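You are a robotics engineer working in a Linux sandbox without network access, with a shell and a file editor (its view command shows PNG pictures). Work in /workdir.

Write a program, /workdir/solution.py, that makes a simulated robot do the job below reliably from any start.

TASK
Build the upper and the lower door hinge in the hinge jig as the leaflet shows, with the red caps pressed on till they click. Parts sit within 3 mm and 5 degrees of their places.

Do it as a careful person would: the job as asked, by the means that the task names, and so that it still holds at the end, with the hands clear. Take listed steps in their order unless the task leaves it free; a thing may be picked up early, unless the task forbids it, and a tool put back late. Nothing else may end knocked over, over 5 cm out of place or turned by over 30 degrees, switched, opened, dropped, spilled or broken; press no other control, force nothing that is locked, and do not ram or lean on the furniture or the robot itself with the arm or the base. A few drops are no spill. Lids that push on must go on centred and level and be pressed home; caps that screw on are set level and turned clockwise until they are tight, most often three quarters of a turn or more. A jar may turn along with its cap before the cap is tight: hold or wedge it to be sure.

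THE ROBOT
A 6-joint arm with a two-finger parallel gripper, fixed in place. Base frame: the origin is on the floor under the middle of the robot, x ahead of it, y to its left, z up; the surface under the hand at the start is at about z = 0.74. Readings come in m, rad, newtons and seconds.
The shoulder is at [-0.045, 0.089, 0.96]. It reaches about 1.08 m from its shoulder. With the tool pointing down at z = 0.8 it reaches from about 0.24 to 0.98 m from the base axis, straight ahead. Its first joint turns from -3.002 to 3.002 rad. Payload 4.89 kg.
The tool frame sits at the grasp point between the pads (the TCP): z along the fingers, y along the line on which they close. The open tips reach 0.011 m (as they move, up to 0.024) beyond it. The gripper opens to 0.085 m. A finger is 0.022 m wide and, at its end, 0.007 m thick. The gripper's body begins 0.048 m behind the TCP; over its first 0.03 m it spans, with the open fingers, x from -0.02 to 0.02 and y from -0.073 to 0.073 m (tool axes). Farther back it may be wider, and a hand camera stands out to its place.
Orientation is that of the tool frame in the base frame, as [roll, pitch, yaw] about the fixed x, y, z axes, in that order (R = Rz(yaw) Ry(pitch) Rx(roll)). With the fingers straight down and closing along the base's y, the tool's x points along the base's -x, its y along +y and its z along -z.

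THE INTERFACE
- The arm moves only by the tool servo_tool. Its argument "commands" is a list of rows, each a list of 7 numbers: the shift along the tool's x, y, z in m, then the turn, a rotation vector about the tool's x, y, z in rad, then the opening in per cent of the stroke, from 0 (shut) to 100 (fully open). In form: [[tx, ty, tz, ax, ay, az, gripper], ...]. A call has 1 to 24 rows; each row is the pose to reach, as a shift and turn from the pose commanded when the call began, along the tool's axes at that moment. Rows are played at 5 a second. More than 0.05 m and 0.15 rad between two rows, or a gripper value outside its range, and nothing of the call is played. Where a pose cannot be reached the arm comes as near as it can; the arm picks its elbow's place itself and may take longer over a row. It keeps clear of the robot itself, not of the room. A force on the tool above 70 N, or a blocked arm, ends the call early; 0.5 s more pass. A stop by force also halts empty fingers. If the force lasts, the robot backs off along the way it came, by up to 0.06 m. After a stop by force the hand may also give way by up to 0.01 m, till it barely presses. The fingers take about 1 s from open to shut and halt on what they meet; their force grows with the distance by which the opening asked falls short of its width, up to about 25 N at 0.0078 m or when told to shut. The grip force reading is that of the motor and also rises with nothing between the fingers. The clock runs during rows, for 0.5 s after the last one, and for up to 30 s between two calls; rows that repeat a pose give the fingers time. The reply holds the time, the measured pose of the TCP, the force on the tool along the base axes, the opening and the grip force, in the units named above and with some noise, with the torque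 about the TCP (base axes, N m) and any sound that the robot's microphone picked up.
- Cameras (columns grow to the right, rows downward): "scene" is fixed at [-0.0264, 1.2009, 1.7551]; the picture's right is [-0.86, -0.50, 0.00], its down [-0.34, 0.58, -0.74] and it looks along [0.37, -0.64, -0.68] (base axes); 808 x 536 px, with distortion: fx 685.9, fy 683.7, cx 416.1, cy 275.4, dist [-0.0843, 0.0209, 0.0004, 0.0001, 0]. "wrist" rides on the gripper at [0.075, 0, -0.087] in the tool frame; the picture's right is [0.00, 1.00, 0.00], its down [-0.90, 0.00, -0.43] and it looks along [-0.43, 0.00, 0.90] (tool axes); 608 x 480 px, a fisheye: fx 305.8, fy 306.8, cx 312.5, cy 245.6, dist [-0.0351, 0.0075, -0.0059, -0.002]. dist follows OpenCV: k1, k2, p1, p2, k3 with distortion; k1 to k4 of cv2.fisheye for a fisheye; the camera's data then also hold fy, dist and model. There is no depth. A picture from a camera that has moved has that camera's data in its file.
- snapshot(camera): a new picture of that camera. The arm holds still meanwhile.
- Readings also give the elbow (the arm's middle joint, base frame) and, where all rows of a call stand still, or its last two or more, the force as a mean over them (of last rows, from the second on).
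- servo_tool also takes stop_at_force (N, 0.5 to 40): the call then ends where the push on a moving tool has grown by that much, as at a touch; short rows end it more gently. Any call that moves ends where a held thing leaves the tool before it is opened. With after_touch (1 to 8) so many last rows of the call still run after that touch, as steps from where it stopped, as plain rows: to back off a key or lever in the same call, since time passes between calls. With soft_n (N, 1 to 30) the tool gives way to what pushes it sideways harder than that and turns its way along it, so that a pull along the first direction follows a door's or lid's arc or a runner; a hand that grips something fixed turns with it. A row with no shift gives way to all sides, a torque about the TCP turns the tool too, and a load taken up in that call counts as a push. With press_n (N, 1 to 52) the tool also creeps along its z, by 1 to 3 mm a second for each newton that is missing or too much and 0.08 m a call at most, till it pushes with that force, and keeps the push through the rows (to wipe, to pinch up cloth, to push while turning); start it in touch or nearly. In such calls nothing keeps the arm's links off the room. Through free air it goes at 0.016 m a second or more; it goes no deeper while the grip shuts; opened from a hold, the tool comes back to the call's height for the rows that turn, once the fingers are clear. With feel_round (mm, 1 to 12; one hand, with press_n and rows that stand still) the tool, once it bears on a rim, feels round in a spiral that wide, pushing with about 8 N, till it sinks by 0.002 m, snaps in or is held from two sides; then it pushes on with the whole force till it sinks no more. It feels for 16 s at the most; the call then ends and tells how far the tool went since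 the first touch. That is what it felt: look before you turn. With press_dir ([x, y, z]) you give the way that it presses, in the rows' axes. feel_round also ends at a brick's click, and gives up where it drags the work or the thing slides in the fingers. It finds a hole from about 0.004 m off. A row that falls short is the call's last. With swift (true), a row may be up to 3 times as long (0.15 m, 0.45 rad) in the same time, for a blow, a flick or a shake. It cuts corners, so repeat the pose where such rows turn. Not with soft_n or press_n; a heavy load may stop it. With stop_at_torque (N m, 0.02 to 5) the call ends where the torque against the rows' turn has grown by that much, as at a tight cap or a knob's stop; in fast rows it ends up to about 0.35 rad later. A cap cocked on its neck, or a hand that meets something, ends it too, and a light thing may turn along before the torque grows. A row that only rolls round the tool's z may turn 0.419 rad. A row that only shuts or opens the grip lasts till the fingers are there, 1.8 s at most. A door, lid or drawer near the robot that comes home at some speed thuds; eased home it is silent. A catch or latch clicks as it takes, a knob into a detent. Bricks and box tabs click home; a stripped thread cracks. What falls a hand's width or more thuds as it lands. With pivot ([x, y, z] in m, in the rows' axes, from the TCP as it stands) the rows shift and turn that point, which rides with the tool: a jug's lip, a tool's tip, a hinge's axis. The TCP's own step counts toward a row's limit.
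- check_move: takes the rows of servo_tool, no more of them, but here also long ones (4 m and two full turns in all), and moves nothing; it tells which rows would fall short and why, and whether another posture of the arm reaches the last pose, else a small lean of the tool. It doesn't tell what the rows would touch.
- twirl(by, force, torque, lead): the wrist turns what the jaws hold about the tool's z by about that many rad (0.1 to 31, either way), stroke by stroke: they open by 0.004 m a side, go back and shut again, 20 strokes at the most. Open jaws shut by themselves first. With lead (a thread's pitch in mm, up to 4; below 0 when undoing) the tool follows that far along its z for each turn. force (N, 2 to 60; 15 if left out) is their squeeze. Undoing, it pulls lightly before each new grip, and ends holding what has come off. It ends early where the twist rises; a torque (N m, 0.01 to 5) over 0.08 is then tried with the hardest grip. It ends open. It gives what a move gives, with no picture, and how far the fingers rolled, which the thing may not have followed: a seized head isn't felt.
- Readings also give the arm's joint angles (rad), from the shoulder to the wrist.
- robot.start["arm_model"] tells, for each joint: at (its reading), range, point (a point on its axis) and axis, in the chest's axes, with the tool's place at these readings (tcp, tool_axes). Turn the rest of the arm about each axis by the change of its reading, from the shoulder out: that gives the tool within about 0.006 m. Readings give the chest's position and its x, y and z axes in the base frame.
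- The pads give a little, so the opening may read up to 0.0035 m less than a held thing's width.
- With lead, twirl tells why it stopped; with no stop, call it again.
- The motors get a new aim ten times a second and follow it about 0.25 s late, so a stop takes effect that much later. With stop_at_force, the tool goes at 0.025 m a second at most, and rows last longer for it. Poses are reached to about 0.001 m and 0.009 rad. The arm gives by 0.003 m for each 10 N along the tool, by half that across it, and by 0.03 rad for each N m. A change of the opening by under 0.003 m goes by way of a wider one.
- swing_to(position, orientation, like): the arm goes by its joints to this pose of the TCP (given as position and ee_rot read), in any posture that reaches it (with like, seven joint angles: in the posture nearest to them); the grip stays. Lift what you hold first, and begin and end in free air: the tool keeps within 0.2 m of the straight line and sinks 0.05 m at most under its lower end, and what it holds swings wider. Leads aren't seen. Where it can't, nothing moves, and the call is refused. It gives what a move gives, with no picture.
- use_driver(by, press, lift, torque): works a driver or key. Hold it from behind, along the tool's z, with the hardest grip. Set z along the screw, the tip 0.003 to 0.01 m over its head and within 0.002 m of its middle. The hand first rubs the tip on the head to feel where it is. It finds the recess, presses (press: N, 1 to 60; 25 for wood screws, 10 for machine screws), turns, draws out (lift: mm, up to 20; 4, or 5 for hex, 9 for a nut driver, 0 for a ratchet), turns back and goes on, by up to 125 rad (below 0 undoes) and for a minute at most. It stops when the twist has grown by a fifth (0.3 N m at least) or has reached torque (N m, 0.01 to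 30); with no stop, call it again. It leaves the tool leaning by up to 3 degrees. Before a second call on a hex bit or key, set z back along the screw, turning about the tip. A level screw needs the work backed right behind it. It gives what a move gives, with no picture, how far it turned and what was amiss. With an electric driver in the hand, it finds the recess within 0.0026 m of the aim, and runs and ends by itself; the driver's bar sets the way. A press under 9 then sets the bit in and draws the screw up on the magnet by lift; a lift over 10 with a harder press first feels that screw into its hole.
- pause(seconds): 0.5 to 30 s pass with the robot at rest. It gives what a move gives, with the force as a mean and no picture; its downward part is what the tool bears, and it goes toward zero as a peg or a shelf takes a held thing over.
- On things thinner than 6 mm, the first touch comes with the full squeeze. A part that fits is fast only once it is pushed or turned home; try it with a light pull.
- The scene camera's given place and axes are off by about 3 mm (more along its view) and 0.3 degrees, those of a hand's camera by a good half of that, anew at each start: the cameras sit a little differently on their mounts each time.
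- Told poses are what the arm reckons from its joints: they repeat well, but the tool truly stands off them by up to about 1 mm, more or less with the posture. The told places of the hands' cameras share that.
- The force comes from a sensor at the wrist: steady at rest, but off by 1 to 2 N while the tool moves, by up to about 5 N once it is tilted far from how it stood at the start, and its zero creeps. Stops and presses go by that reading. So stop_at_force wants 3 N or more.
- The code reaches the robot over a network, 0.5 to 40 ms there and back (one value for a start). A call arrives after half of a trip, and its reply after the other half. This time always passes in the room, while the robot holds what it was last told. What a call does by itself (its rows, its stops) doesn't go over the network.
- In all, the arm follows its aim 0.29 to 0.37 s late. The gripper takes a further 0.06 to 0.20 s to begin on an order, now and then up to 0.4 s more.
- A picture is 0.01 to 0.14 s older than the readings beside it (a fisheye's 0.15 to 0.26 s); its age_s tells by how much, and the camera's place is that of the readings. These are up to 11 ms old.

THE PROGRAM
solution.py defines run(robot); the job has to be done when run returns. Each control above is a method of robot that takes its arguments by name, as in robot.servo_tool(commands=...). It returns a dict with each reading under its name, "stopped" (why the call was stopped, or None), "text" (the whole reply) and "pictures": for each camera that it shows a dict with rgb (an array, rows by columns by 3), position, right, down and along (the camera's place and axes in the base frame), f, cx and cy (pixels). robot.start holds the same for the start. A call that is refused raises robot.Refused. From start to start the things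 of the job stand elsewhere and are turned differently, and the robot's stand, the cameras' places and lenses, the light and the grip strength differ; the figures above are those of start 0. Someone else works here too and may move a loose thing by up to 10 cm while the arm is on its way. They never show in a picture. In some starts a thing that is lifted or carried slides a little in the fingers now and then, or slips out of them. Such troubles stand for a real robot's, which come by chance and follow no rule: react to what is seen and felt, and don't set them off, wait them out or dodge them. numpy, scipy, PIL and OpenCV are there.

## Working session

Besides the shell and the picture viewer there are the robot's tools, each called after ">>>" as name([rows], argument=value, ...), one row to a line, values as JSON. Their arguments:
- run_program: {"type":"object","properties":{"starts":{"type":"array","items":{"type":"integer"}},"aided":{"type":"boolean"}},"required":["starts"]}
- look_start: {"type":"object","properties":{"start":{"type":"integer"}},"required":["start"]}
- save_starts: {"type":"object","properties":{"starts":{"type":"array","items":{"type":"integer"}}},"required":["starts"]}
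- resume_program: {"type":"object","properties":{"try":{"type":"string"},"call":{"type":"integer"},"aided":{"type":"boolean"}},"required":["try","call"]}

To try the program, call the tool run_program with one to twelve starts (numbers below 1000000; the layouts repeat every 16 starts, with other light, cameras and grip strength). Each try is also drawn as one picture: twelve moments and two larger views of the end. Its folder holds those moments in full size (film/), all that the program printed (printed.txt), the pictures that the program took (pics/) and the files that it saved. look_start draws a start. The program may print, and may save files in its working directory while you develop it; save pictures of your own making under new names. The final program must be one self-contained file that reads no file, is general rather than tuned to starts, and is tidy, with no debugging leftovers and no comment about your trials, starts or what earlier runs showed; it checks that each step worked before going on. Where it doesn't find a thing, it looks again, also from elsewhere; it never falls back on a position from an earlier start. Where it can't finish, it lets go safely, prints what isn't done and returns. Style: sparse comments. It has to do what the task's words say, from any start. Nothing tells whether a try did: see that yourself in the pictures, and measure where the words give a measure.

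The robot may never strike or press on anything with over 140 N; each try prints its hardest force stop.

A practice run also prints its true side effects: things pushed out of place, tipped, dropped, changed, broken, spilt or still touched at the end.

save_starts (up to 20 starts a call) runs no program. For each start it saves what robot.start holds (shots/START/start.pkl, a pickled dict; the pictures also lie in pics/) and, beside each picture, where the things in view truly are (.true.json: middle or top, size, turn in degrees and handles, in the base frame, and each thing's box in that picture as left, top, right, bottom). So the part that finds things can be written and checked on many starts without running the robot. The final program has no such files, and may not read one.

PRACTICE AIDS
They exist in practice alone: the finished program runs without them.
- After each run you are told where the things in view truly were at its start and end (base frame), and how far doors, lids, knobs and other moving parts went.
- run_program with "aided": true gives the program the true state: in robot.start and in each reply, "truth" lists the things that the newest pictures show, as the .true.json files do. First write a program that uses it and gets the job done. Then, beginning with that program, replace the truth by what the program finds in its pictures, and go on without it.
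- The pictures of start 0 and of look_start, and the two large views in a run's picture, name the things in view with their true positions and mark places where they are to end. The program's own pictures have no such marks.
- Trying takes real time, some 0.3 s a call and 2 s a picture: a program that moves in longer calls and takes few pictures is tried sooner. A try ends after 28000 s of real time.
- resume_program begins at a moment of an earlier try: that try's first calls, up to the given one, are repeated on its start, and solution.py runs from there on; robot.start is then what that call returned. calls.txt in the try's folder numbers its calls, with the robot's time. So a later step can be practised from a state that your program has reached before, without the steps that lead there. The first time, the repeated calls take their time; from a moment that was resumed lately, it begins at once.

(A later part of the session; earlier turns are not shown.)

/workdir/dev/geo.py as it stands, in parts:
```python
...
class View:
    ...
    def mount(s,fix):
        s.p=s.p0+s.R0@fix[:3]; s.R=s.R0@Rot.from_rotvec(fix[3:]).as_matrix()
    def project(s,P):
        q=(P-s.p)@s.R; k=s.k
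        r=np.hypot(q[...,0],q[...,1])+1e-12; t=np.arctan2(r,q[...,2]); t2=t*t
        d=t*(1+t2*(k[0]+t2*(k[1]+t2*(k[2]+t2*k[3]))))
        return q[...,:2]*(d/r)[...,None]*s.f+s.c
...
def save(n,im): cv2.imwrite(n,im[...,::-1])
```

View /workdir/tmp/a.png

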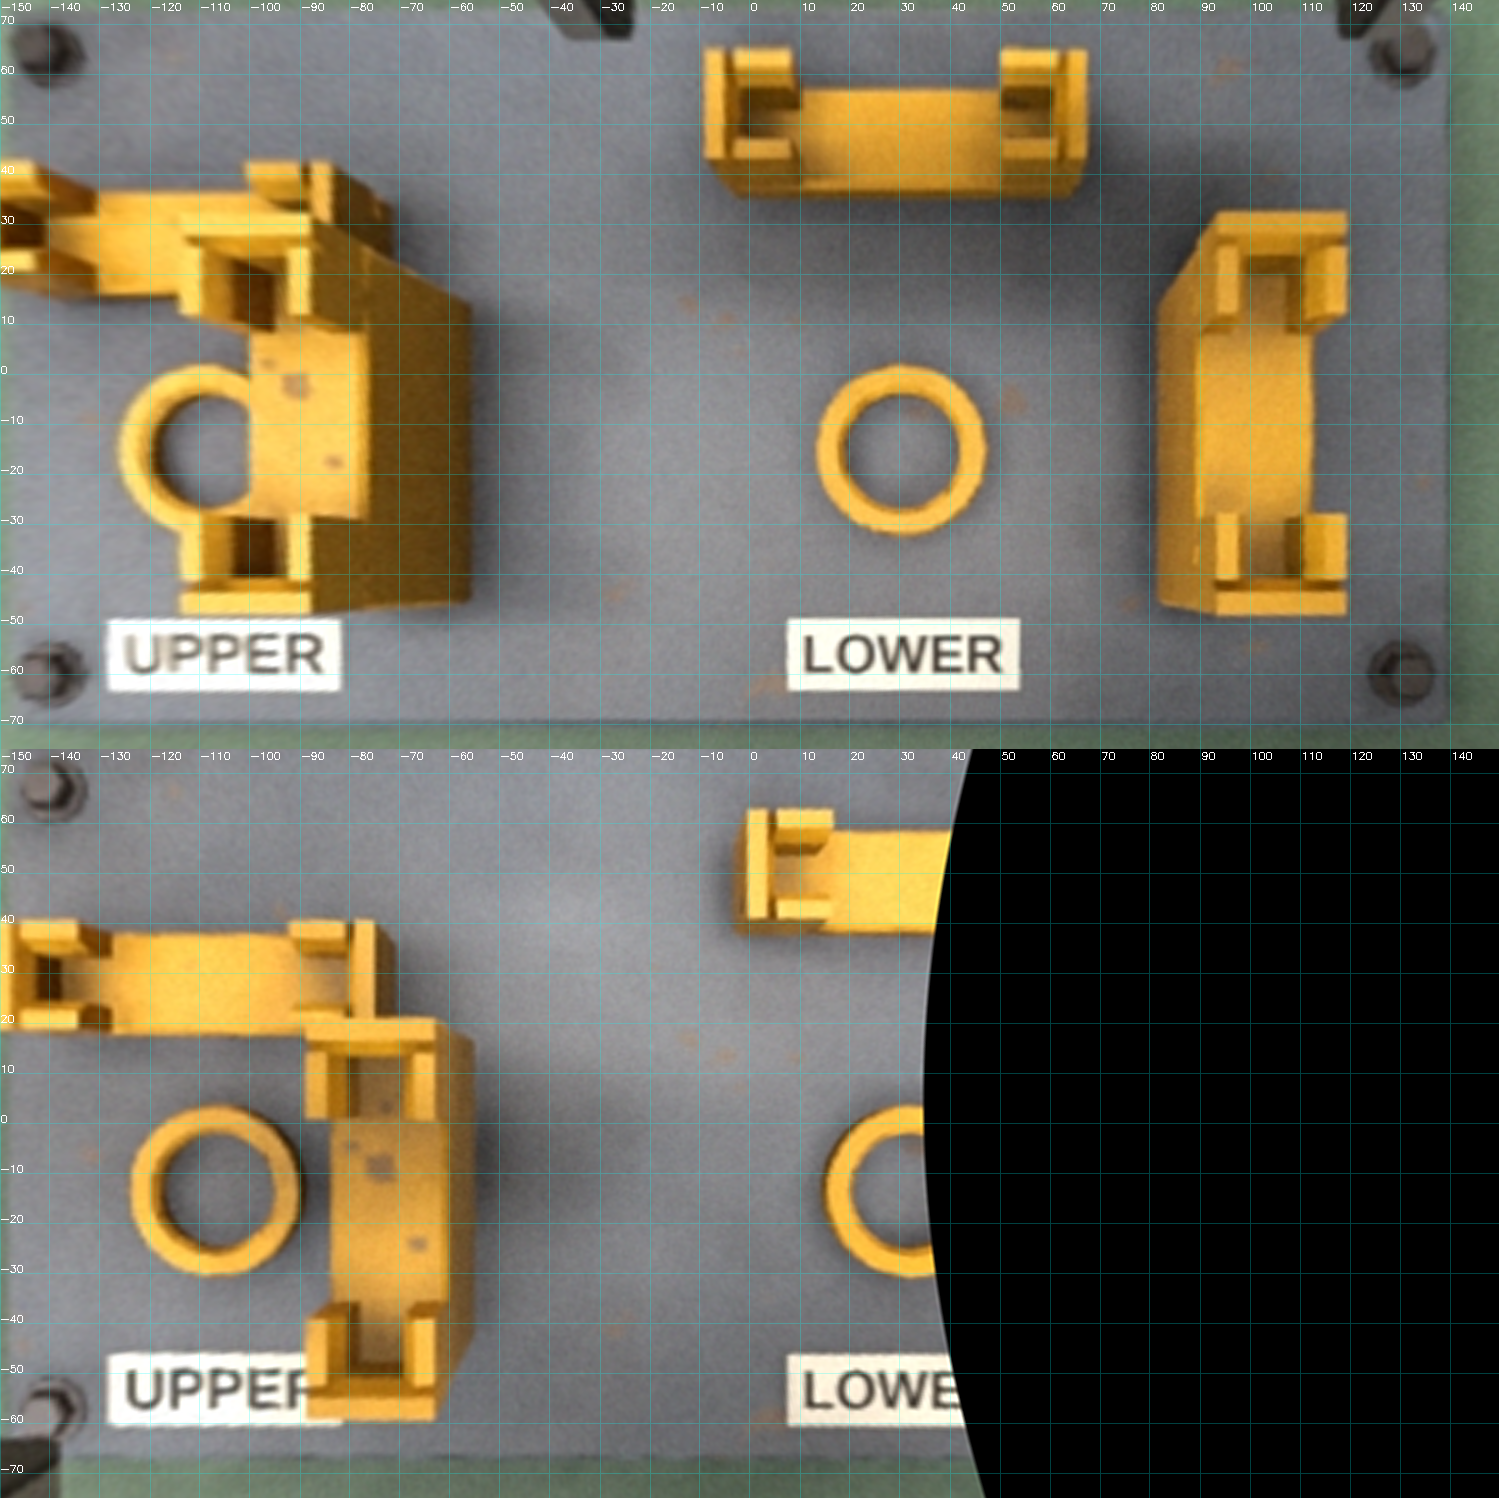

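```bash
cd /workdir/dev; cat > fitlib.py <<'E'
from geo import *
from scipy.optimize import least_squares
MM=1e-3
def box(x0,x1,y0,y1,z0,z1): return ('box',np.array([min(x0,x1),min(y0,y1),z0])*MM,np.array([max(x0,x1),max(y0,y1),z1])*MM)
def tube(ri,ro,z0,z1,x=0,y=0): return ('tube',np.array([x,y])*MM,np.array([ri,ro,z0,z1])*MM)
def inside(S,P):
    o=np.zeros(P.shape[:-1],bool)
    for k,a,b in S:
        if k=='box': o|=((P>a)&(P<b)).all(-1)
        else:
            r=np.hypot(P[...,0]-a[0],P[...,1]-a[1]); o|=(r>=b[0])&(r<b[1])&(P[...,2]>b[2])&(P[...,2]<b[3])
    return o
def blocked(S,P,eye,e=0.00025):
    D=eye-P; D=np.where(abs(D)<1e-9,1e-9,D); o=np.zeros(len(P),bool)
    for k,a,b in S:
        if k=='box':
            if (b-a).min()<2*e: continue
            t0=(a+e-P)/D; t1=(b-e-P)/D
            o|=np.maximum(np.minimum(t0,t1).max(1),0)<np.minimum(np.maximum(t0,t1).min(1),1)
        else:
            t0=(b[2]+e-P[:,2])/D[:,2]; t1=(b[3]-e-P[:,2])/D[:,2]
            q=P[:,:2]-a; A=(D[:,:2]**2).sum(1); B=(q*D[:,:2]).sum(1); C=(q*q).sum(1)
            h=np.sqrt(np.maximum(B*B-A*(C-(b[1]-e)**2),0))
            lo=np.maximum(np.maximum(np.minimum(t0,t1),(-B-h)/A),0); hi=np.minimum(np.minimum(np.maximum(t0,t1),(-B+h)/A),1)
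            far=np.maximum(A*lo*lo+2*B*lo+C,A*hi*hi+2*B*hi+C)
            o|=(lo<hi)&((far>(b[0]+e)**2)|(b[0]==0))
    return o
def samples(S,S0,step,eye):
    P=[];A=[];B=[];K=[]; I=np.eye(3)
    for (k,a,b),(_,a0,b0) in zip(S,S0):
        if k=='box':
            for i in range(3):
                j,l=(i+1)%3,(i+2)%3; n=int((b0[i]-a0[i])/step)
                if n<1: continue
                t=(np.arange(n)+1)/(n+1)
                for sj in (-1,1):
                    for sl in (-1,1):
                        p=np.zeros((n,3)); p[:,i]=a[i]+t*(b[i]-a[i]); p[:,j]=b[j] if sj>0 else a[j]; p[:,l]=b[l] if sl>0 else a[l]
                        P.append(p);A.append(np.tile(I[j]*sj,(n,1)));B.append(np.tile(I[l]*sl,(n,1)));K+=[0]*n
        else:
            for r,r0,sg in ((b[0],b0[0],-1),(b[1],b0[1],1)):
                if r0<=0: continue
                n=int(2*np.pi*r0/step*1.5); t=np.arange(n)*2*np.pi/n; d=np.stack([np.cos(t),np.sin(t),0*t],1)
                for z,sz in ((b[2],-1),(b[3],1)):
                    P.append(d*r+[a[0],a[1],z]);A.append(d*sg);B.append(np.tile(I[2]*sz,(n,1)));K+=[0]*n
            q=eye[:2]-a; L=np.hypot(*q); n=int((b0[3]-b0[2])/step*1.5)
            if n and np.hypot(*(eye[:2]-a0))>b0[1]*1.5:
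                t=(np.arange(n)+1)/(n+1)
                for sg in (-1,1):
                    an=np.arctan2(q[1],q[0])+sg*np.arccos(b[1]/L); d=np.array([np.cos(an),np.sin(an),0])
                    P.append(d*b[1]+[a[0],a[1],0]+np.outer(b[2]+t*(b[3]-b[2]),I[2]));A.append(np.tile(d,(n,1)));B.append(np.tile(np.cross(d,I[2]),(n,1)));K+=[1]*n
    return np.vstack(P),np.vstack(A),np.vstack(B),np.array(K)
def keep(S,P,A,B,K,eye,floor=None,e=0.0001):
    occ=[inside(S,P+e*(i*A+j*B)) for i,j in ((1,1),(1,-1),(-1,1))]
    conv=~(occ[0]|occ[1]|occ[2])
    sil=~inside(S,P+e*A)
    ok=np.where(K==1,sil,conv)
    return ok&~blocked(S,P,eye)
def feat(rgb):
    g=cv2.GaussianBlur(rgb.astype(np.float32),(0,0),0.6)
    l=np.sqrt(g+8)*12
    return np.stack([l.mean(2),2*(l[...,0]-l[...,1]),1.5*(l[...,2]-l[...,1])],-1)
def search(F,uv,n,R,free=None):
    s=np.arange(-R-1,R+1.01,.5); t=np.stack([-n[:,1],n[:,0]],1)
    prof=0
    for o in (-1,0,1):
        q=(uv[:,None]+s[None,:,None]*n[:,None]+o*t[:,None]).astype(np.float32)
        prof=prof+cv2.remap(F,q[...,0],q[...,1],cv2.INTER_CUBIC)/3
    g=np.linalg.norm(prof[:,2:]-prof[:,:-2],axis=-1); s=s[1:-1]
    pk=(g[:,1:-1]>=g[:,2:])&(g[:,1:-1]>g[:,:-2])
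    sc=np.where(pk,np.sqrt(g[:,1:-1])*np.exp(-.5*(s[1:-1]/(R*.6))**2),0); i=sc.argmax(1)+1; r=np.arange(len(i))
    a,b,c=g[r,i-1],g[r,i],g[r,i+1]
    d=s[i]+.25*(a-c)/np.minimum(a-2*b+c,-1e-6)
    return d,np.where(sc.max(1)>0,b,0)
def fit(model,par,free,views,masks,Rs,step=0.002,verbose=True,gmin=4):
    """model(par,i)->(solids,R,p,fix)"""
    par=dict(par); Fs=[feat(v.rgb) for v in views]
    for R_ in Rs:
        obs=[]
        for i,v in enumerate(views):
            S,R,p,fix=model(par,i); v.mount(fix); eye=(v.p-p)@R
            P,A,B,K=samples(S,S,step,eye); ok=keep(S,P,A,B,K,eye)
            uv=v.project(P@R.T+p); t=v.project((P+1e-4*np.cross(A,B))@R.T+p)-uv; tn=np.linalg.norm(t,axis=1); t/=tn[:,None]+1e-12
            ok&=(uv>5).all(1)&(uv<[602,474]).all(1)&(tn>0.04)
            ok[ok]&=masks[i][uv[ok,1].astype(int),uv[ok,0].astype(int)]
            idx=np.where(ok)[0]
            if len(idx)==0: obs.append(None); continue
            n=np.stack([-t[idx,1],t[idx,0]],1); d,g=search(Fs[i],uv[idx],n,R_)
            m=g>gmin
            obs.append((S,idx[m],uv[idx[m]]+d[m,None]*n[m],n[m],np.minimum(g[m]/15,1),eye,len(P)))
        def res(x):
            q=dict(par); q.update(zip(free,x)); out=[]
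            for i,(v,o) in enumerate(zip(views,obs)):
                if o is None: continue
                S,R,p,fix=model(q,i); v.mount(fix)
                P=samples(S,o[0],step,o[5])[0][o[1]]
                out.append(((v.project(P@R.T+p)-o[2])*o[3]).sum(1))
            return np.concatenate(out)
        x=np.array([par[k] for k in free],float); r0=res(x)
        J=np.stack([(res(x+0.01*e)-r0)/0.01 for e in np.eye(len(x))],1); w0=np.concatenate([o[4] for o in obs if o]); dx=np.zeros(len(x))
        for _ in range(8):
            r=r0+J@dx; w=w0/(1+(r/(R_*.25))**2)
            H=J.T@(J*w[:,None])+0.3*np.eye(len(x)); dx=-np.linalg.solve(H,J.T@(w*r0))
        par.update(zip(free,x+dx))
    if verbose: print('n',len(r),'med',np.median(abs(r)).round(3),{k:round(float(par[k]),2) for k in free})
    return par
def draw(model,par,i,v,crop=None,sc=4,step=0.001):
    S,R,p,fix=model(par,i); v.mount(fix); eye=(v.p-p)@R
    P,A,B,K=samples(S,S,step,eye); ok=keep(S,P,A,B,K,eye); uv=v.project(P[ok]@R.T+p)
    if crop is None:
        c=(uv.min(0)+uv.max(0))/2; h=60; crop=(int(c[0]-h),int(c[1]-h),2*h,2*h)
    elif np.isscalar(crop):
        c=(uv.min(0)+uv.max(0))/2; h=crop; crop=(int(c[0]-h),int(c[1]-h),2*h,2*h)
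    x,y,w,h=crop
    im=cv2.warpAffine(v.rgb,np.array([[sc,0,(-x+.5)*sc-.5],[0,sc,(-y+.5)*sc-.5]],float),(w*sc,h*sc),flags=cv2.INTER_CUBIC)
    im=((im/255.)**.7*255).astype(np.uint8)
    for a in ((uv-[x,y]+.5)*sc-.5): cv2.circle(im,(int(round(a[0])),int(round(a[1]))),1,(255,0,255),-1)
    return np.ascontiguousarray(im[::-1,::-1])
def rz(a): return Rot.from_euler('z',a,degrees=True).as_matrix()
def fixof(q): return np.array([q['tx']*MM,q['ty']*MM,q['tz']*MM,q['rx']*.005,q['ry']*.005,q['rz']*.005])
E
cat > jig.py <<'E'
from fitlib import *
import pickle
log,_=pickle.load(open('../runs/003_start0/log.pkl','rb'))
V=[View(l[2]['pictures']['wrist']) for l in log]
mx=np.max([v.rgb.mean(2) for v in V[:40]],0)
st=np.percentile([v.rgb.mean(2) for v in V[:40]],80,axis=0)
mask=cv2.erode((st>85).astype(np.uint8),np.ones((9,9)))>0
def jig(q):
    S=[box(q['px0'],q['px1'],q['py0'],q['py1'],-q['pt'],0)]
    for x,L,lx in ((-q['hx'],q['Ls'],q['lu']),(q['hx'],q['Ll'],q['ll'])):
        S.append(tube(q['ri'],q['ro'],0,q['rh'],x,0))
        S.append(box(lx-q['lw'],lx+q['lw'],q['ly0'],q['ly1'],-.05,.3))
        for k in 'bl':
            w,f,h,e,a,t,o=q[k+'w'],q[k+'f'],q[k+'h'],q['e'],q[k+'a'],q['t'],q['o']
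            L_=L+q[k+'d']
            B=[(-w,w,-o,o,0,f)]
            for s in (-1,1):
                B+=[(s*w,s*(w-e),-o,o,f,h),(s*a,s*(w-e-q['gap']),-o,-o+t,f,h),(s*a,s*(w-e-q['gap']),o-t,o,f,h)]
            for u0,u1,v0,v1,z0,z1 in B:
                S.append(box(x+u0,x+u1,L_+v0,L_+v1,z0,z1) if k=='b' else box(x+L_+v0,x+L_+v1,u0,u1,z0,z1))
    return S
par=dict(x=580.5,y=274.5,z=752,yaw=-90,tx=0,ty=0,tz=0,rx=0,ry=0,rz=0,px0=-112.5,px1=178.5,py0=-54,py1=90,pt=12,hx=70,Ls=41,Ll=61,lu=-65.5,ll=70.3,lw=23.3,ly0=-48,ly1=-34,ri=11.5,ro=16.5,rh=4,
 bw=34,bf=5,bh=17,e=3.5,ba=18.5,t=3.5,o=9.7,gap=1.5,lw_=30,lf=24,lh=36,la=15,bd=0,ld=0)
par['labw']=par.pop('lw'); par['lw']=par.pop('lw_')
_j=jig
def jig2(q):
    S=_j(q)
    for i,lx in ((2,q['lu']),(18,q['ll'])): S[i]=box(lx-q['labw'],lx+q['labw'],q['ly0'],q['ly1'],-.05,.3)
    return S
def model(q,i): return jig2(q),rz(q['yaw']),np.array([q['x'],q['y'],q['z']])*MM,fixof(q)
if __name__=='__main__':
    vs=V[3:15]; ms=[mask]*len(vs)
    cam=['tx','ty','tz','rx','ry','rz']
    par=fit(model,par,['x','y','z','yaw']+cam,vs,ms,[6,5,4,3],0.003)
    fr=[k for k in par if k not in('bd',)]
    par=fit(model,par,fr,vs,ms,[4,3,3,2,2,2],0.003)
    pickle.dump(par,open('jigpar.pkl','wb'))
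    save('../tmp/a.png',np.vstack([draw(model,par,0,V[3],(130,60,460,240),4),draw(model,par,0,V[14],(0,240,460,200),4)]))
E
time python3 jig.py
```

```text
n 9393 med 0.745 {'x': 580.29, 'y': 275.22, 'z': 749.77, 'yaw': -90.08, 'tx': 0.89, 'ty': 0.79, 'tz': 0.75, 'rx': 0.48, 'ry': 0.64, 'rz': 0.38}
n 14148 med 0.371 {'x': 580.75, 'y': 273.33, 'z': 756.83, 'yaw': -90.06, 'tx': 1.8, 'ty': 2.75, 'tz': -2.18, 'rx': 0.15, 'ry': -0.21, 'rz': 0.05, 'px0': -110.21, 'px1': 175.02, 'py0': -52.98, 'py1': 88.05, 'pt': 0.29, 'hx': 67.44, 'Ls': 39.98, 'Ll': 60.0, 'lu': -67.2, 'll': 67.33, 'ly0': -46.96, 'ly1': -32.64, 'ri': 11.16, 'ro': 16.63, 'rh': 2.9, 'bw': 33.98, 'bf': 4.09, 'bh': 16.26, 'e': 3.31, 'ba': 18.97, 't': 3.27, 'o': 9.63, 'gap': 1.63, 'lf': 28.37, 'lh': 33.52, 'la': 14.88, 'ld': -0.08, 'labw': 23.12, 'lw': 29.72}
real	0m22.112s
user	0m22.394s
sys	0m0.477s
```

View /workdir/tmp/a.png

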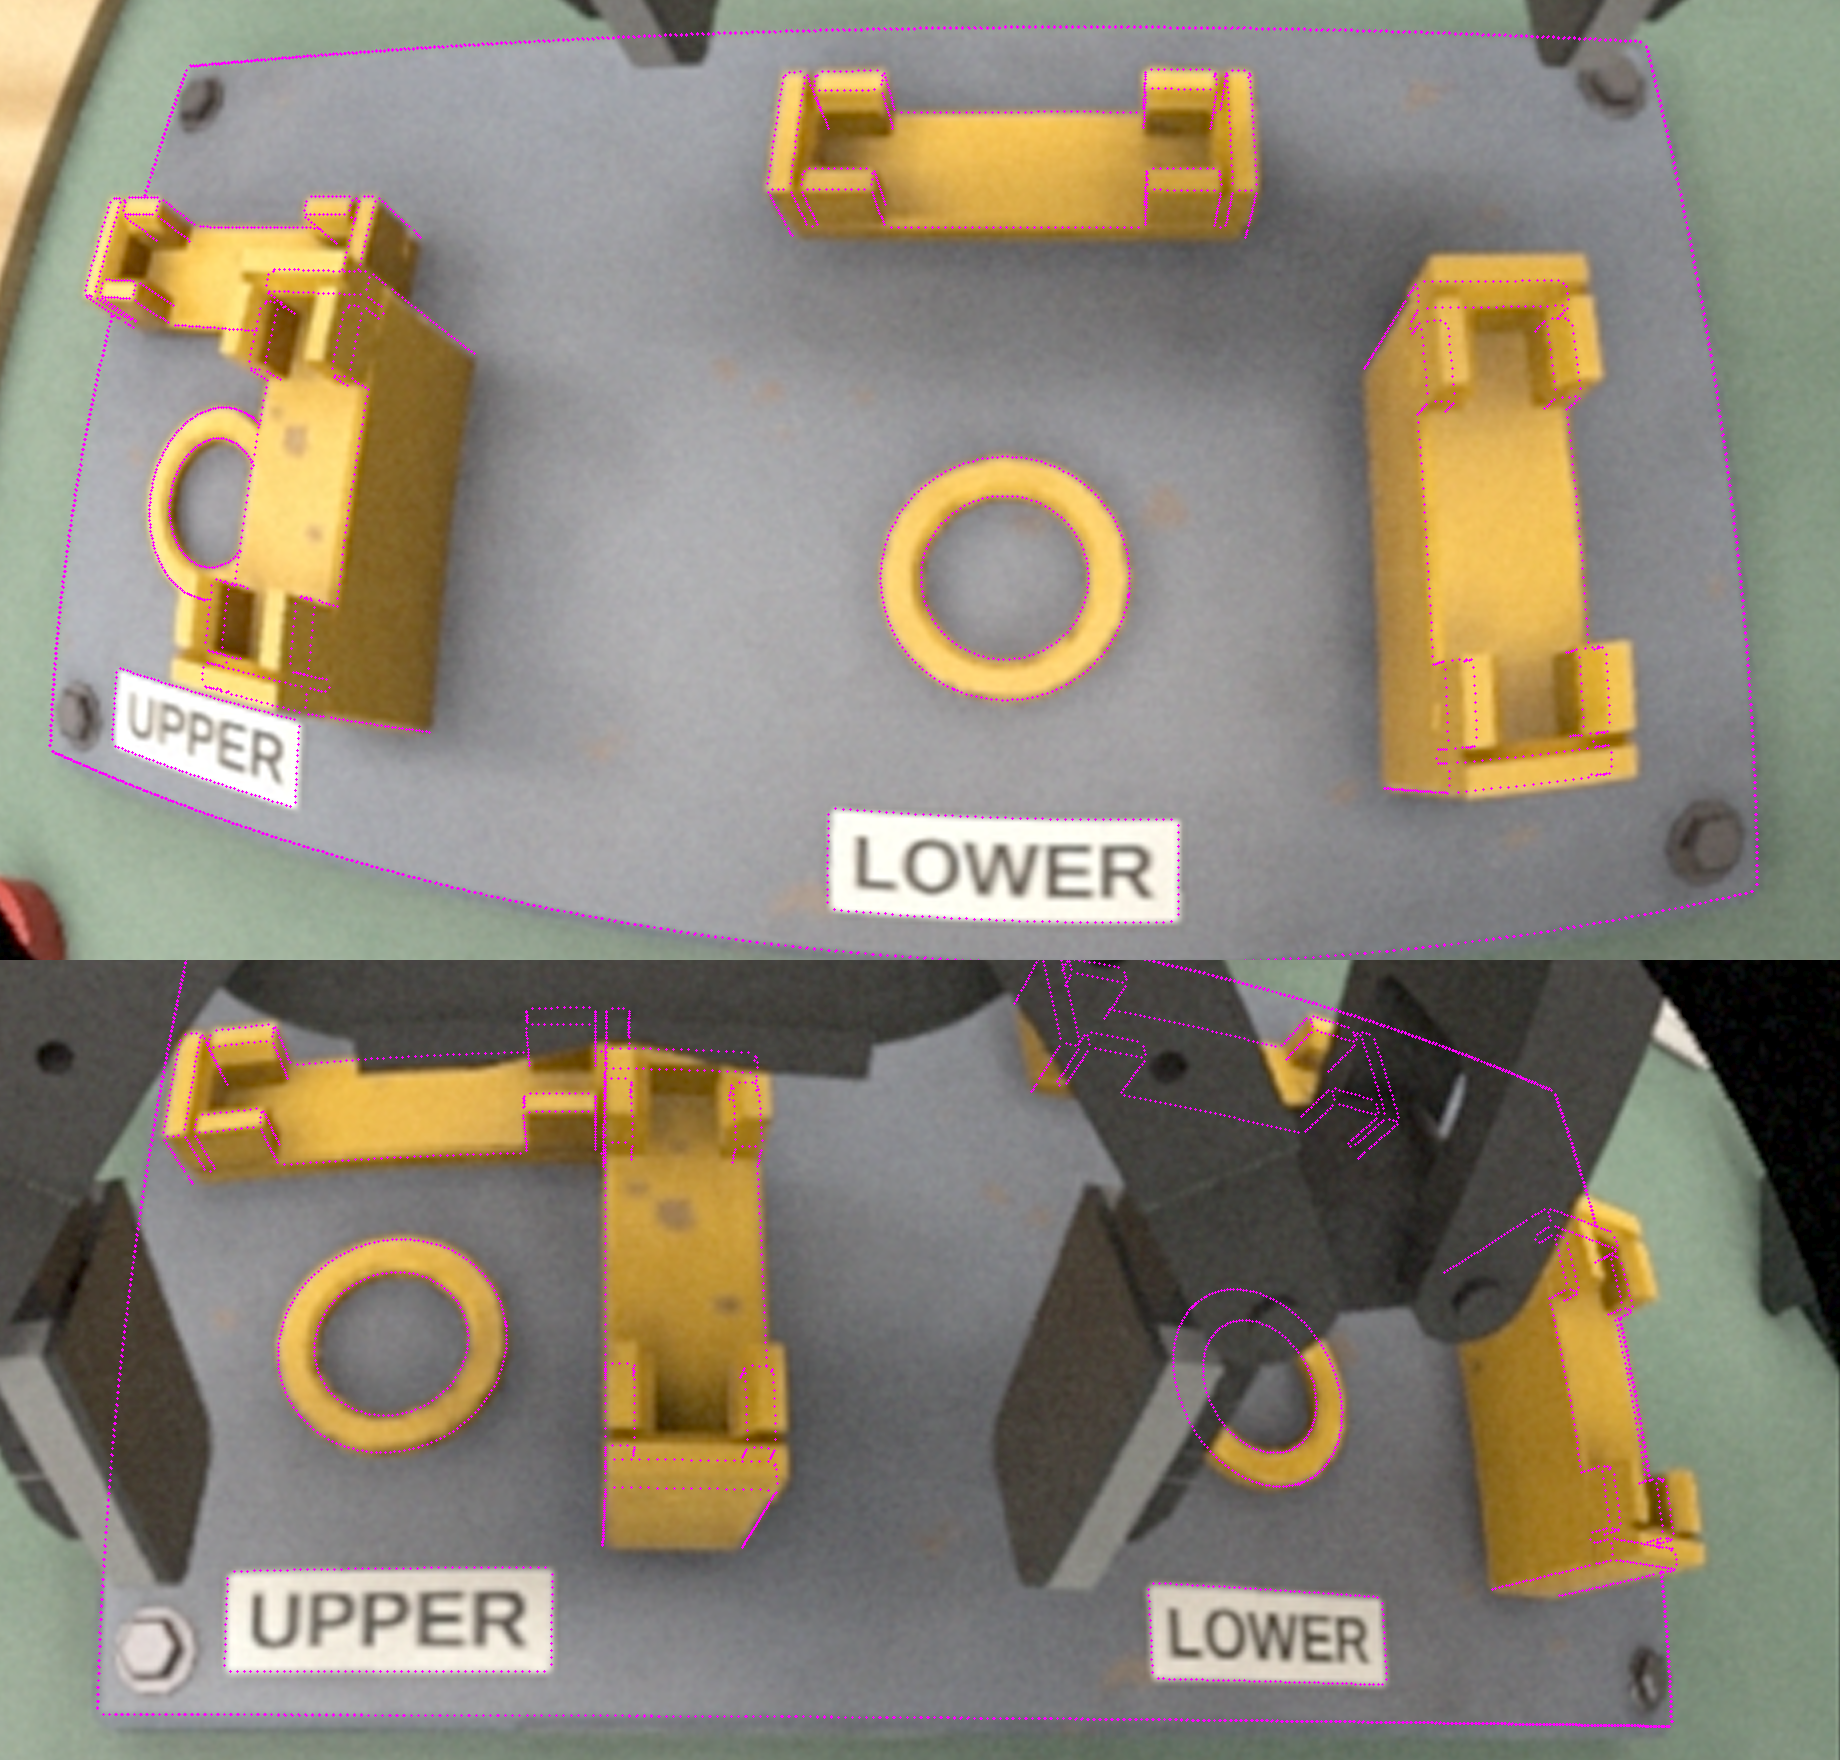

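```bash
cd /workdir/dev; cat > jig2.py <<'E'
from jig import *
par=pickle.load(open('jigpar.pkl','rb')); par.update(lh=41,lf=29,pt=14)
vs=V[3:15]; ms=[mask]*len(vs)
fr=[k for k in par if k not in('bd','pt')]
par=fit(model,par,fr,vs,ms,[3,3,2,2,2,2,2],0.003)
pickle.dump(par,open('jigpar2.pkl','wb'))
for v in vs: fit(model,par,['x','y','z','yaw'],[v],[mask],[2,2,2],0.003)
E
time python3 jig2.py
```

```text
n 10364 med 0.327 {'x': 580.72, 'y': 273.33, 'z': 755.49, 'yaw': -90.05, 'tx': 1.64, 'ty': 2.61, 'tz': -1.84, 'rx': 0.25, 'ry': -0.05, 'rz': 0.08, 'px0': -110.58, 'px1': 175.46, 'py0': -53.18, 'py1': 88.4, 'hx': 67.41, 'Ls': 39.99, 'Ll': 59.95, 'lu': -67.41, 'll': 67.45, 'ly0': -47.15, 'ly1': -32.76, 'ri': 11.02, 'ro': 16.76, 'rh': 3.49, 'bw': 34.09, 'bf': 4.77, 'bh': 17.15, 'e': 3.44, 'ba': 18.97, 't': 3.35, 'o': 9.74, 'gap': 1.59, 'lf': 29.33, 'lh': 41.43, 'la': 14.92, 'ld': -0.02, 'labw': 23.2, 'lw': 29.96}
n 1020 med 0.246 {'x': 580.55, 'y': 273.25, 'z': 755.58, 'yaw': -90.01}
n 1033 med 0.275 {'x': 580.75, 'y': 273.38, 'z': 755.29, 'yaw': -90.07}
n 929 med 0.299 {'x': 580.81, 'y': 273.39, 'z': 755.6, 'yaw': -90.14}
n 674 med 0.292 {'x': 580.47, 'y': 273.43, 'z': 755.52, 'yaw': -90.1}
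n 1019 med 0.262 {'x': 580.67, 'y': 273.3, 'z': 755.43, 'yaw': -90.01}
n 1035 med 0.258 {'x': 580.84, 'y': 273.33, 'z': 755.68, 'yaw': -90.04}
n 593 med 0.266 {'x': 580.62, 'y': 273.38, 'z': 755.63, 'yaw': -90.03}
n 893 med 0.304 {'x': 580.9, 'y': 273.23, 'z': 755.57, 'yaw': -90.05}
n 971 med 0.278 {'x': 580.73, 'y': 273.48, 'z': 755.35, 'yaw': -90.0}
n 897 med 0.303 {'x': 580.75, 'y': 273.37, 'z': 755.39, 'yaw': -90.0}
n 579 med 0.322 {'x': 580.81, 'y': 273.04, 'z': 755.31, 'yaw': -90.07}
n 713 med 0.3 {'x': 580.68, 'y': 273.2, 'z': 755.51, 'yaw': -90.09}
real	0m23.348s
user	0m23.832s
sys	0m0.329s
```

```bash
cd /workdir/dev; cat > jig3.py <<'E'
from jig import *
import fitlib
par=pickle.load(open('jigpar2.pkl','rb'))
vs=V[3:15]; ms=[mask]*len(vs)
fr=[k for k in par if k not in('bd','pt')]
for gam in (1.0,1.6,2.2):
    def feat(rgb):
        l=(rgb.astype(np.float32)/128)**gam*100/gam
        l=cv2.GaussianBlur(l,(0,0),0.6)
        return np.stack([l.mean(2),2*(l[...,0]-l[...,1]),1.5*(l[...,2]-l[...,1])],-1)
    fitlib.feat=feat
    p=fit(model,par,fr,vs,ms,[2,2,2,2],0.003)
    pickle.dump(p,open(f'jigpar_{gam}.pkl','wb'))
E
time python3 jig3.py
```

```text
n 10415 med 0.288 {'x': 580.72, 'y': 273.35, 'z': 755.55, 'yaw': -90.05, 'tx': 1.65, 'ty': 2.59, 'tz': -1.83, 'rx': 0.22, 'ry': -0.07, 'rz': 0.12, 'px0': -110.49, 'px1': 175.42, 'py0': -53.1, 'py1': 88.35, 'hx': 67.41, 'Ls': 40.01, 'Ll': 59.96, 'lu': -67.38, 'll': 67.44, 'ly0': -47.06, 'ly1': -32.81, 'ri': 11.19, 'ro': 16.5, 'rh': 3.85, 'bw': 34.03, 'bf': 4.65, 'bh': 17.08, 'e': 3.3, 'ba': 18.98, 't': 3.19, 'o': 9.66, 'gap': 1.84, 'lf': 29.25, 'lh': 41.35, 'la': 14.88, 'ld': -0.02, 'labw': 23.12, 'lw': 29.93}
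n 10437 med 0.282 {'x': 580.72, 'y': 273.37, 'z': 755.55, 'yaw': -90.05, 'tx': 1.68, 'ty': 2.6, 'tz': -1.84, 'rx': 0.23, 'ry': -0.1, 'rz': 0.12, 'px0': -110.43, 'px1': 175.42, 'py0': -53.07, 'py1': 88.3, 'hx': 67.41, 'Ls': 40.04, 'Ll': 59.98, 'lu': -67.37, 'll': 67.46, 'ly0': -46.99, 'ly1': -32.87, 'ri': 11.35, 'ro': 16.34, 'rh': 4.02, 'bw': 33.99, 'bf': 4.61, 'bh': 17.02, 'e': 3.26, 'ba': 18.98, 't': 3.12, 'o': 9.59, 'gap': 1.86, 'lf': 29.23, 'lh': 41.3, 'la': 14.85, 'ld': -0.04, 'labw': 23.06, 'lw': 29.92}
n 10393 med 0.286 {'x': 580.71, 'y': 273.4, 'z': 755.58, 'yaw': -90.05, 'tx': 1.68, 'ty': 2.62, 'tz': -1.85, 'rx': 0.25, 'ry': -0.1, 'rz': 0.12, 'px0': -110.37, 'px1': 175.41, 'py0': -53.03, 'py1': 88.26, 'hx': 67.42, 'Ls': 40.05, 'Ll': 60.0, 'lu': -67.35, 'll': 67.47, 'ly0': -46.93, 'ly1': -32.92, 'ri': 11.51, 'ro': 16.23, 'rh': 4.09, 'bw': 33.95, 'bf': 4.55, 'bh': 16.98, 'e': 3.2, 'ba': 19.0, 't': 3.04, 'o': 9.54, 'gap': 1.91, 'lf': 29.19, 'lh': 41.27, 'la': 14.85, 'ld': -0.04, 'labw': 23.0, 'lw': 29.9}
real	0m37.427s
user	0m38.129s
sys	0m0.368s
```

```bash
cd /workdir/dev; python3 - <<'E'
import re
s=open('fitlib.py').read()
s=s.replace("""    g=cv2.GaussianBlur(rgb.astype(np.float32),(0,0),0.6)
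    l=np.sqrt(g+8)*12
""","""    l=(rgb.astype(np.float32)/128)**GAM[0]*100/GAM[0]
    l=cv2.GaussianBlur(l,(0,0),0.6)
""").replace("MM=1e-3\n","MM=1e-3\nGAM=[2.2]\n")
open('fitlib.py','w').write(s)
E
cat > parts.py <<'E'
from jig import *
jp=pickle.load(open('jigpar_2.2.pkl','rb')); FIX=fixof(jp)
def arm(q):
    return [tube(q['ri'],q['ro'],0,q['eh']),box(-q['aw'],q['aw'],9,q['L']-q['t']+.5,q['a0'],q['a1']),box(-q['w'],q['w'],q['L']-q['t'],q['L']+q['t'],0,q['h'])]
def model(q,i): return arm(q),rz(q['yaw']),np.array([q['x'],q['y'],q['z']])*MM,FIX
if __name__=='__main__':
  ims=[]
  for name,c,yaw,L,idx in (('sleaf',(447,91),-147,40,(15,16,17)),('lleaf',(347,-55),30,60,(18,19,20)),('sbr',(581,-184),66,40,(21,22,23)),('lbr',(645,-48),-31,60,(24,25,26))):
    leaf='leaf' in name
    best=None
    vs=[V[i] for i in idx]
    yw=yaw+(0 if name!='x' else 180)
    d=rz(yw)@[0,1,0]; o=np.array(c)-d[:2]*((L+4-14)/2)
    q=dict(x=o[0],y=o[1],z=740,yaw=yw,ri=7.5 if leaf else 5.5,ro=14,eh=26 if leaf else 18,aw=6,a0=0.0,a1=20 if leaf else 14,L=L,t=4,w=24 if leaf else 28,h=36 if leaf else 40)
    GAM[0]=1.0
    q=fit(model,q,['x','y','yaw'],vs,[mask]*3,[5,4,3],0.001,verbose=False,gmin=2)
    q=fit(model,q,[k for k in q if k not in('z','a0')],vs,[mask]*3,[5,4,4,3,3,3,2,2],0.001,verbose=False,gmin=2)
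    GAM[0]=2.2
    q=fit(model,q,[k for k in q if k not in('z','a0')],vs,[mask]*3,[2,2,2],0.001,gmin=1)
    ims.append(np.vstack([draw(model,q,0,v,110,2,0.002) for v in vs]))
  save('../tmp/a.png',np.hstack(ims))
E
time python3 parts.py
```

```text
n 1636 med 0.405 {'x': 438.91, 'y': 104.42, 'yaw': -147.4, 'ri': 7.33, 'ro': 13.37, 'eh': 26.58, 'aw': 6.54, 'a1': 24.11, 'L': 40.22, 't': 3.37, 'w': 23.55, 'h': 36.23}
n 1946 med 0.427 {'x': 360.18, 'y': -75.69, 'yaw': 29.94, 'ri': 7.63, 'ro': 14.27, 'eh': 25.83, 'aw': 6.86, 'a1': 24.45, 'L': 59.81, 't': 3.21, 'w': 23.31, 'h': 37.22}
n 1448 med 0.37 {'x': 596.27, 'y': -189.46, 'yaw': 66.27, 'ri': 6.48, 'ro': 13.63, 'eh': 21.35, 'aw': 6.4, 'a1': 17.59, 'L': 40.74, 't': 3.83, 'w': 27.36, 'h': 39.83}
n 1691 med 0.377 {'x': 632.79, 'y': -68.54, 'yaw': -31.49, 'ri': 6.66, 'ro': 14.51, 'eh': 20.17, 'aw': 6.9, 'a1': 18.02, 'L': 60.98, 't': 2.99, 'w': 28.1, 'h': 40.0}
real	0m4.102s
user	0m3.751s
sys	0m0.397s
```

View /workdir/tmp/a.png

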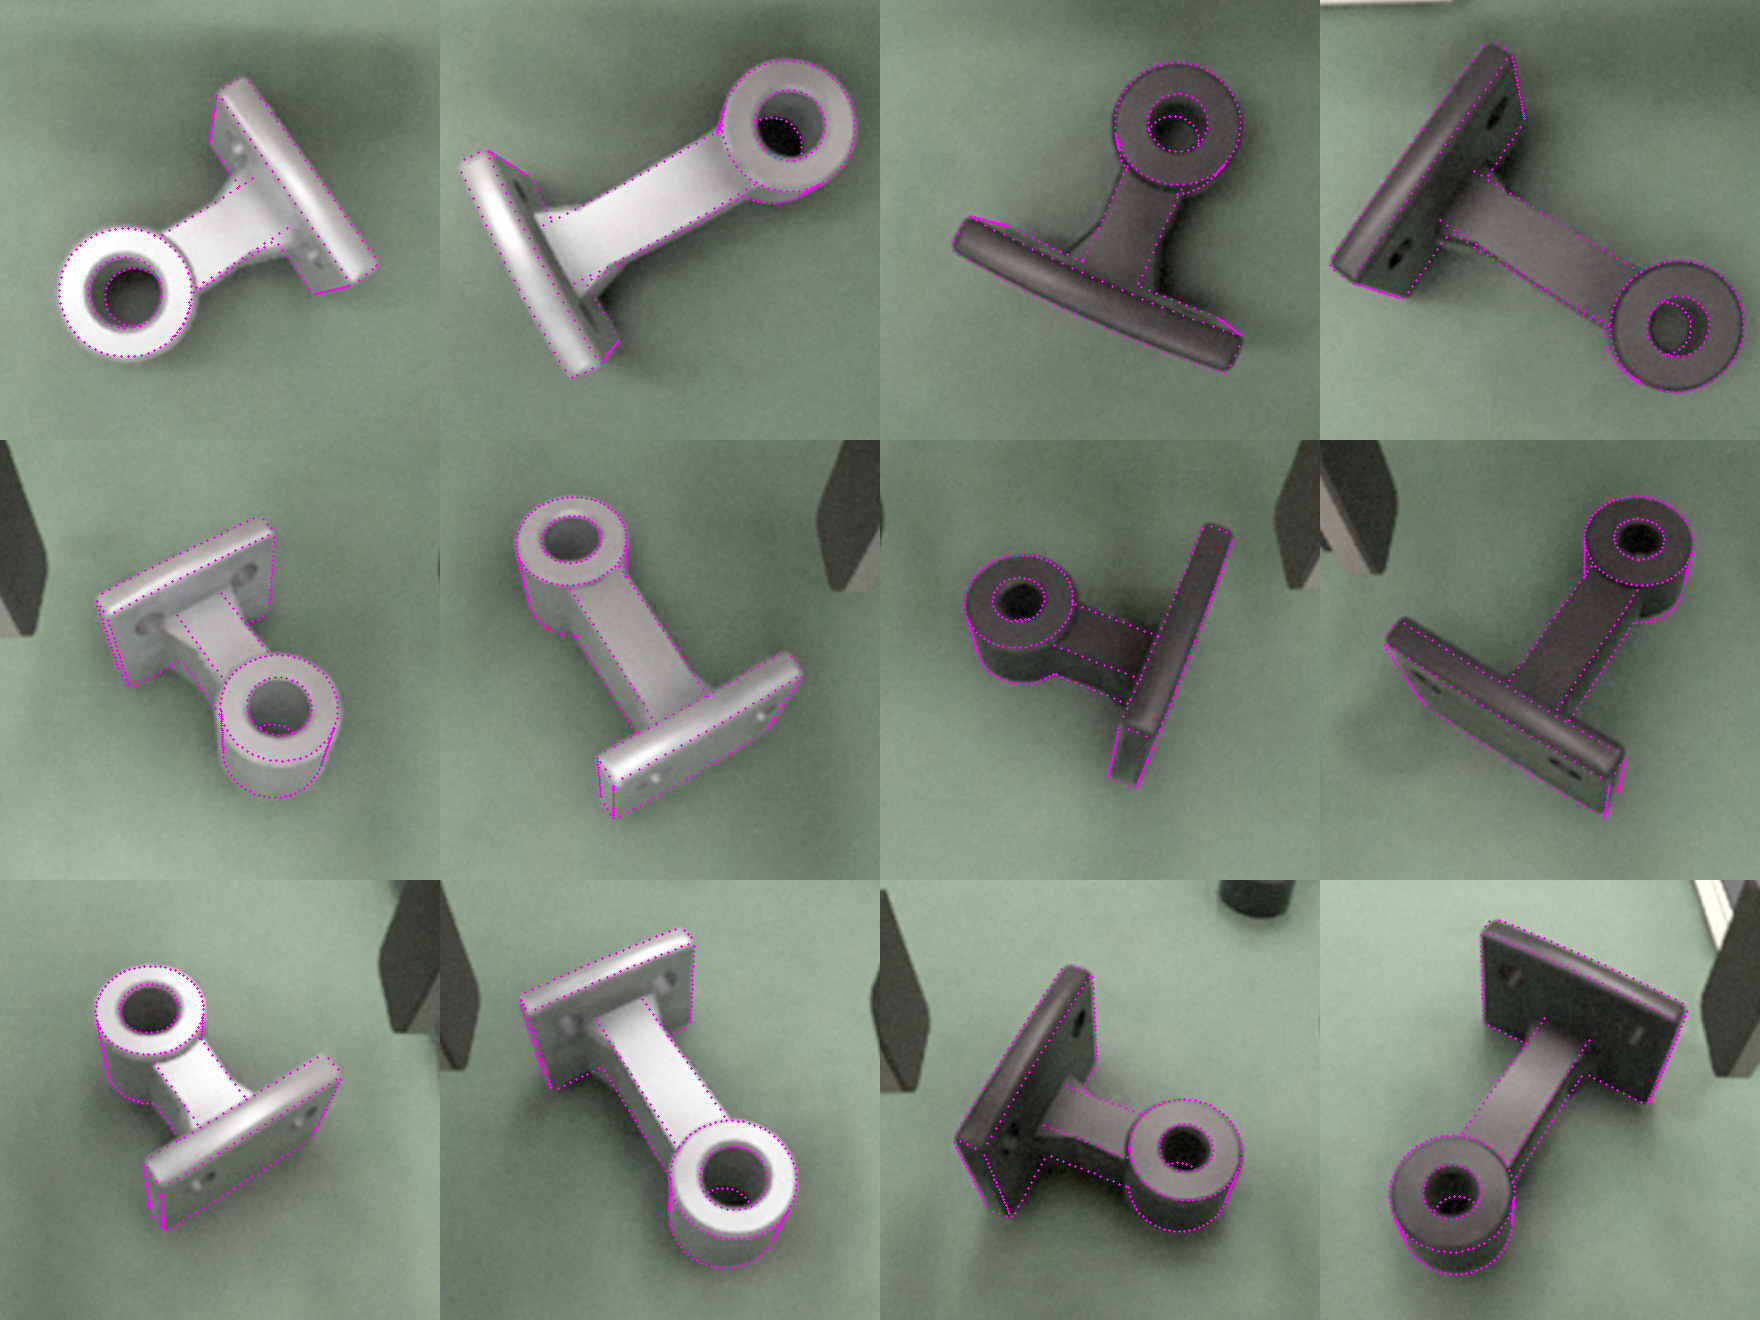

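```bash
cd /workdir/dev; cat > small.py <<'E'
from jig import *
jp=pickle.load(open('jigpar_2.2.pkl','rb')); FIX=fixof(jp)
M={'cap':(lambda q:[tube(0,q['r'],0,q['h1']),tube(0,q['r2'],q['h1'],q['h'])],dict(x=483,y=406,z=740,r=11,h1=13.5,r2=8.5,h=16),(27,28,35)),
'bush':(lambda q:[tube(q['ri'],q['r'],0,q['h1']),tube(q['ri'],q['r2'],q['h1'],q['h'])],dict(x=482,y=608,z=740,r=12,ri=5.5,h1=3,r2=7,h=16),(29,30,31)),
'top':(lambda q:[tube(q['ri'],q['r2'],0,q['h1']),tube(q['ri'],q['r'],q['h1'],q['h'])],dict(x=575,y=523,z=750,r=12,ri=5.5,h1=13,r2=7,h=16),(35,36,37)),
'washer':(lambda q:[tube(q['ri'],q['r'],0,q['h'])],dict(x=641,y=573,z=759,r=13,ri=5.5,h=4),(36,37,38)),
'pin':(lambda q:[tube(0,q['r'],0,q['h1']),tube(0,q['r2'],q['h1'],q['h2']),tube(0,q['r3'],q['h2'],q['h'])],dict(x=499,y=728,z=740,r=11,h1=4,r2=5,h2=71,r3=3,h=74),(32,33,34))}
ims=[];raw=[]
for name,(f,q,idx) in M.items():
    model=lambda q,i:(f(q),np.eye(3),np.array([q['x'],q['y'],q['z']])*MM,FIX)
    vs=[V[i] for i in idx]
    GAM[0]=1
    q=fit(model,q,['x','y'],vs,[mask]*3,[5,4,3],0.001,verbose=False,gmin=2)
    GAM[0]=2.2
    q=fit(model,q,[k for k in q if k not in('z',)],vs,[mask]*3,[3,2,2,2],0.001,gmin=1)
    ims.append(np.vstack([draw(model,q,0,v,60 if name=='pin' else 36,3 if name=='pin' else 5,0.003) for v in vs]))
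save('../tmp/a.png',np.hstack(ims))
E
time python3 small.py
```

```text
n 814 med 0.358 {'x': 483.66, 'y': 406.77, 'r': 10.86, 'h1': 14.43, 'r2': 8.04, 'h': 18.05}
n 950 med 0.35 {'x': 483.26, 'y': 609.53, 'r': 11.82, 'ri': 5.41, 'h1': 3.38, 'r2': 7.1, 'h': 15.94}
n 960 med 0.298 {'x': 575.18, 'y': 523.93, 'r': 11.48, 'ri': 5.71, 'h1': 12.61, 'r2': 5.42, 'h': 17.75}
n 781 med 0.417 {'x': 641.49, 'y': 573.86, 'r': 12.8, 'ri': 5.89, 'h': 5.38}
n 1048 med 0.326 {'x': 499.73, 'y': 728.72, 'r': 9.98, 'h1': 6.75, 'r2': 4.99, 'h2': 71.34, 'r3': 2.98, 'h': 74.85}
real	0m2.317s
user	0m2.111s
sys	0m0.349s
```

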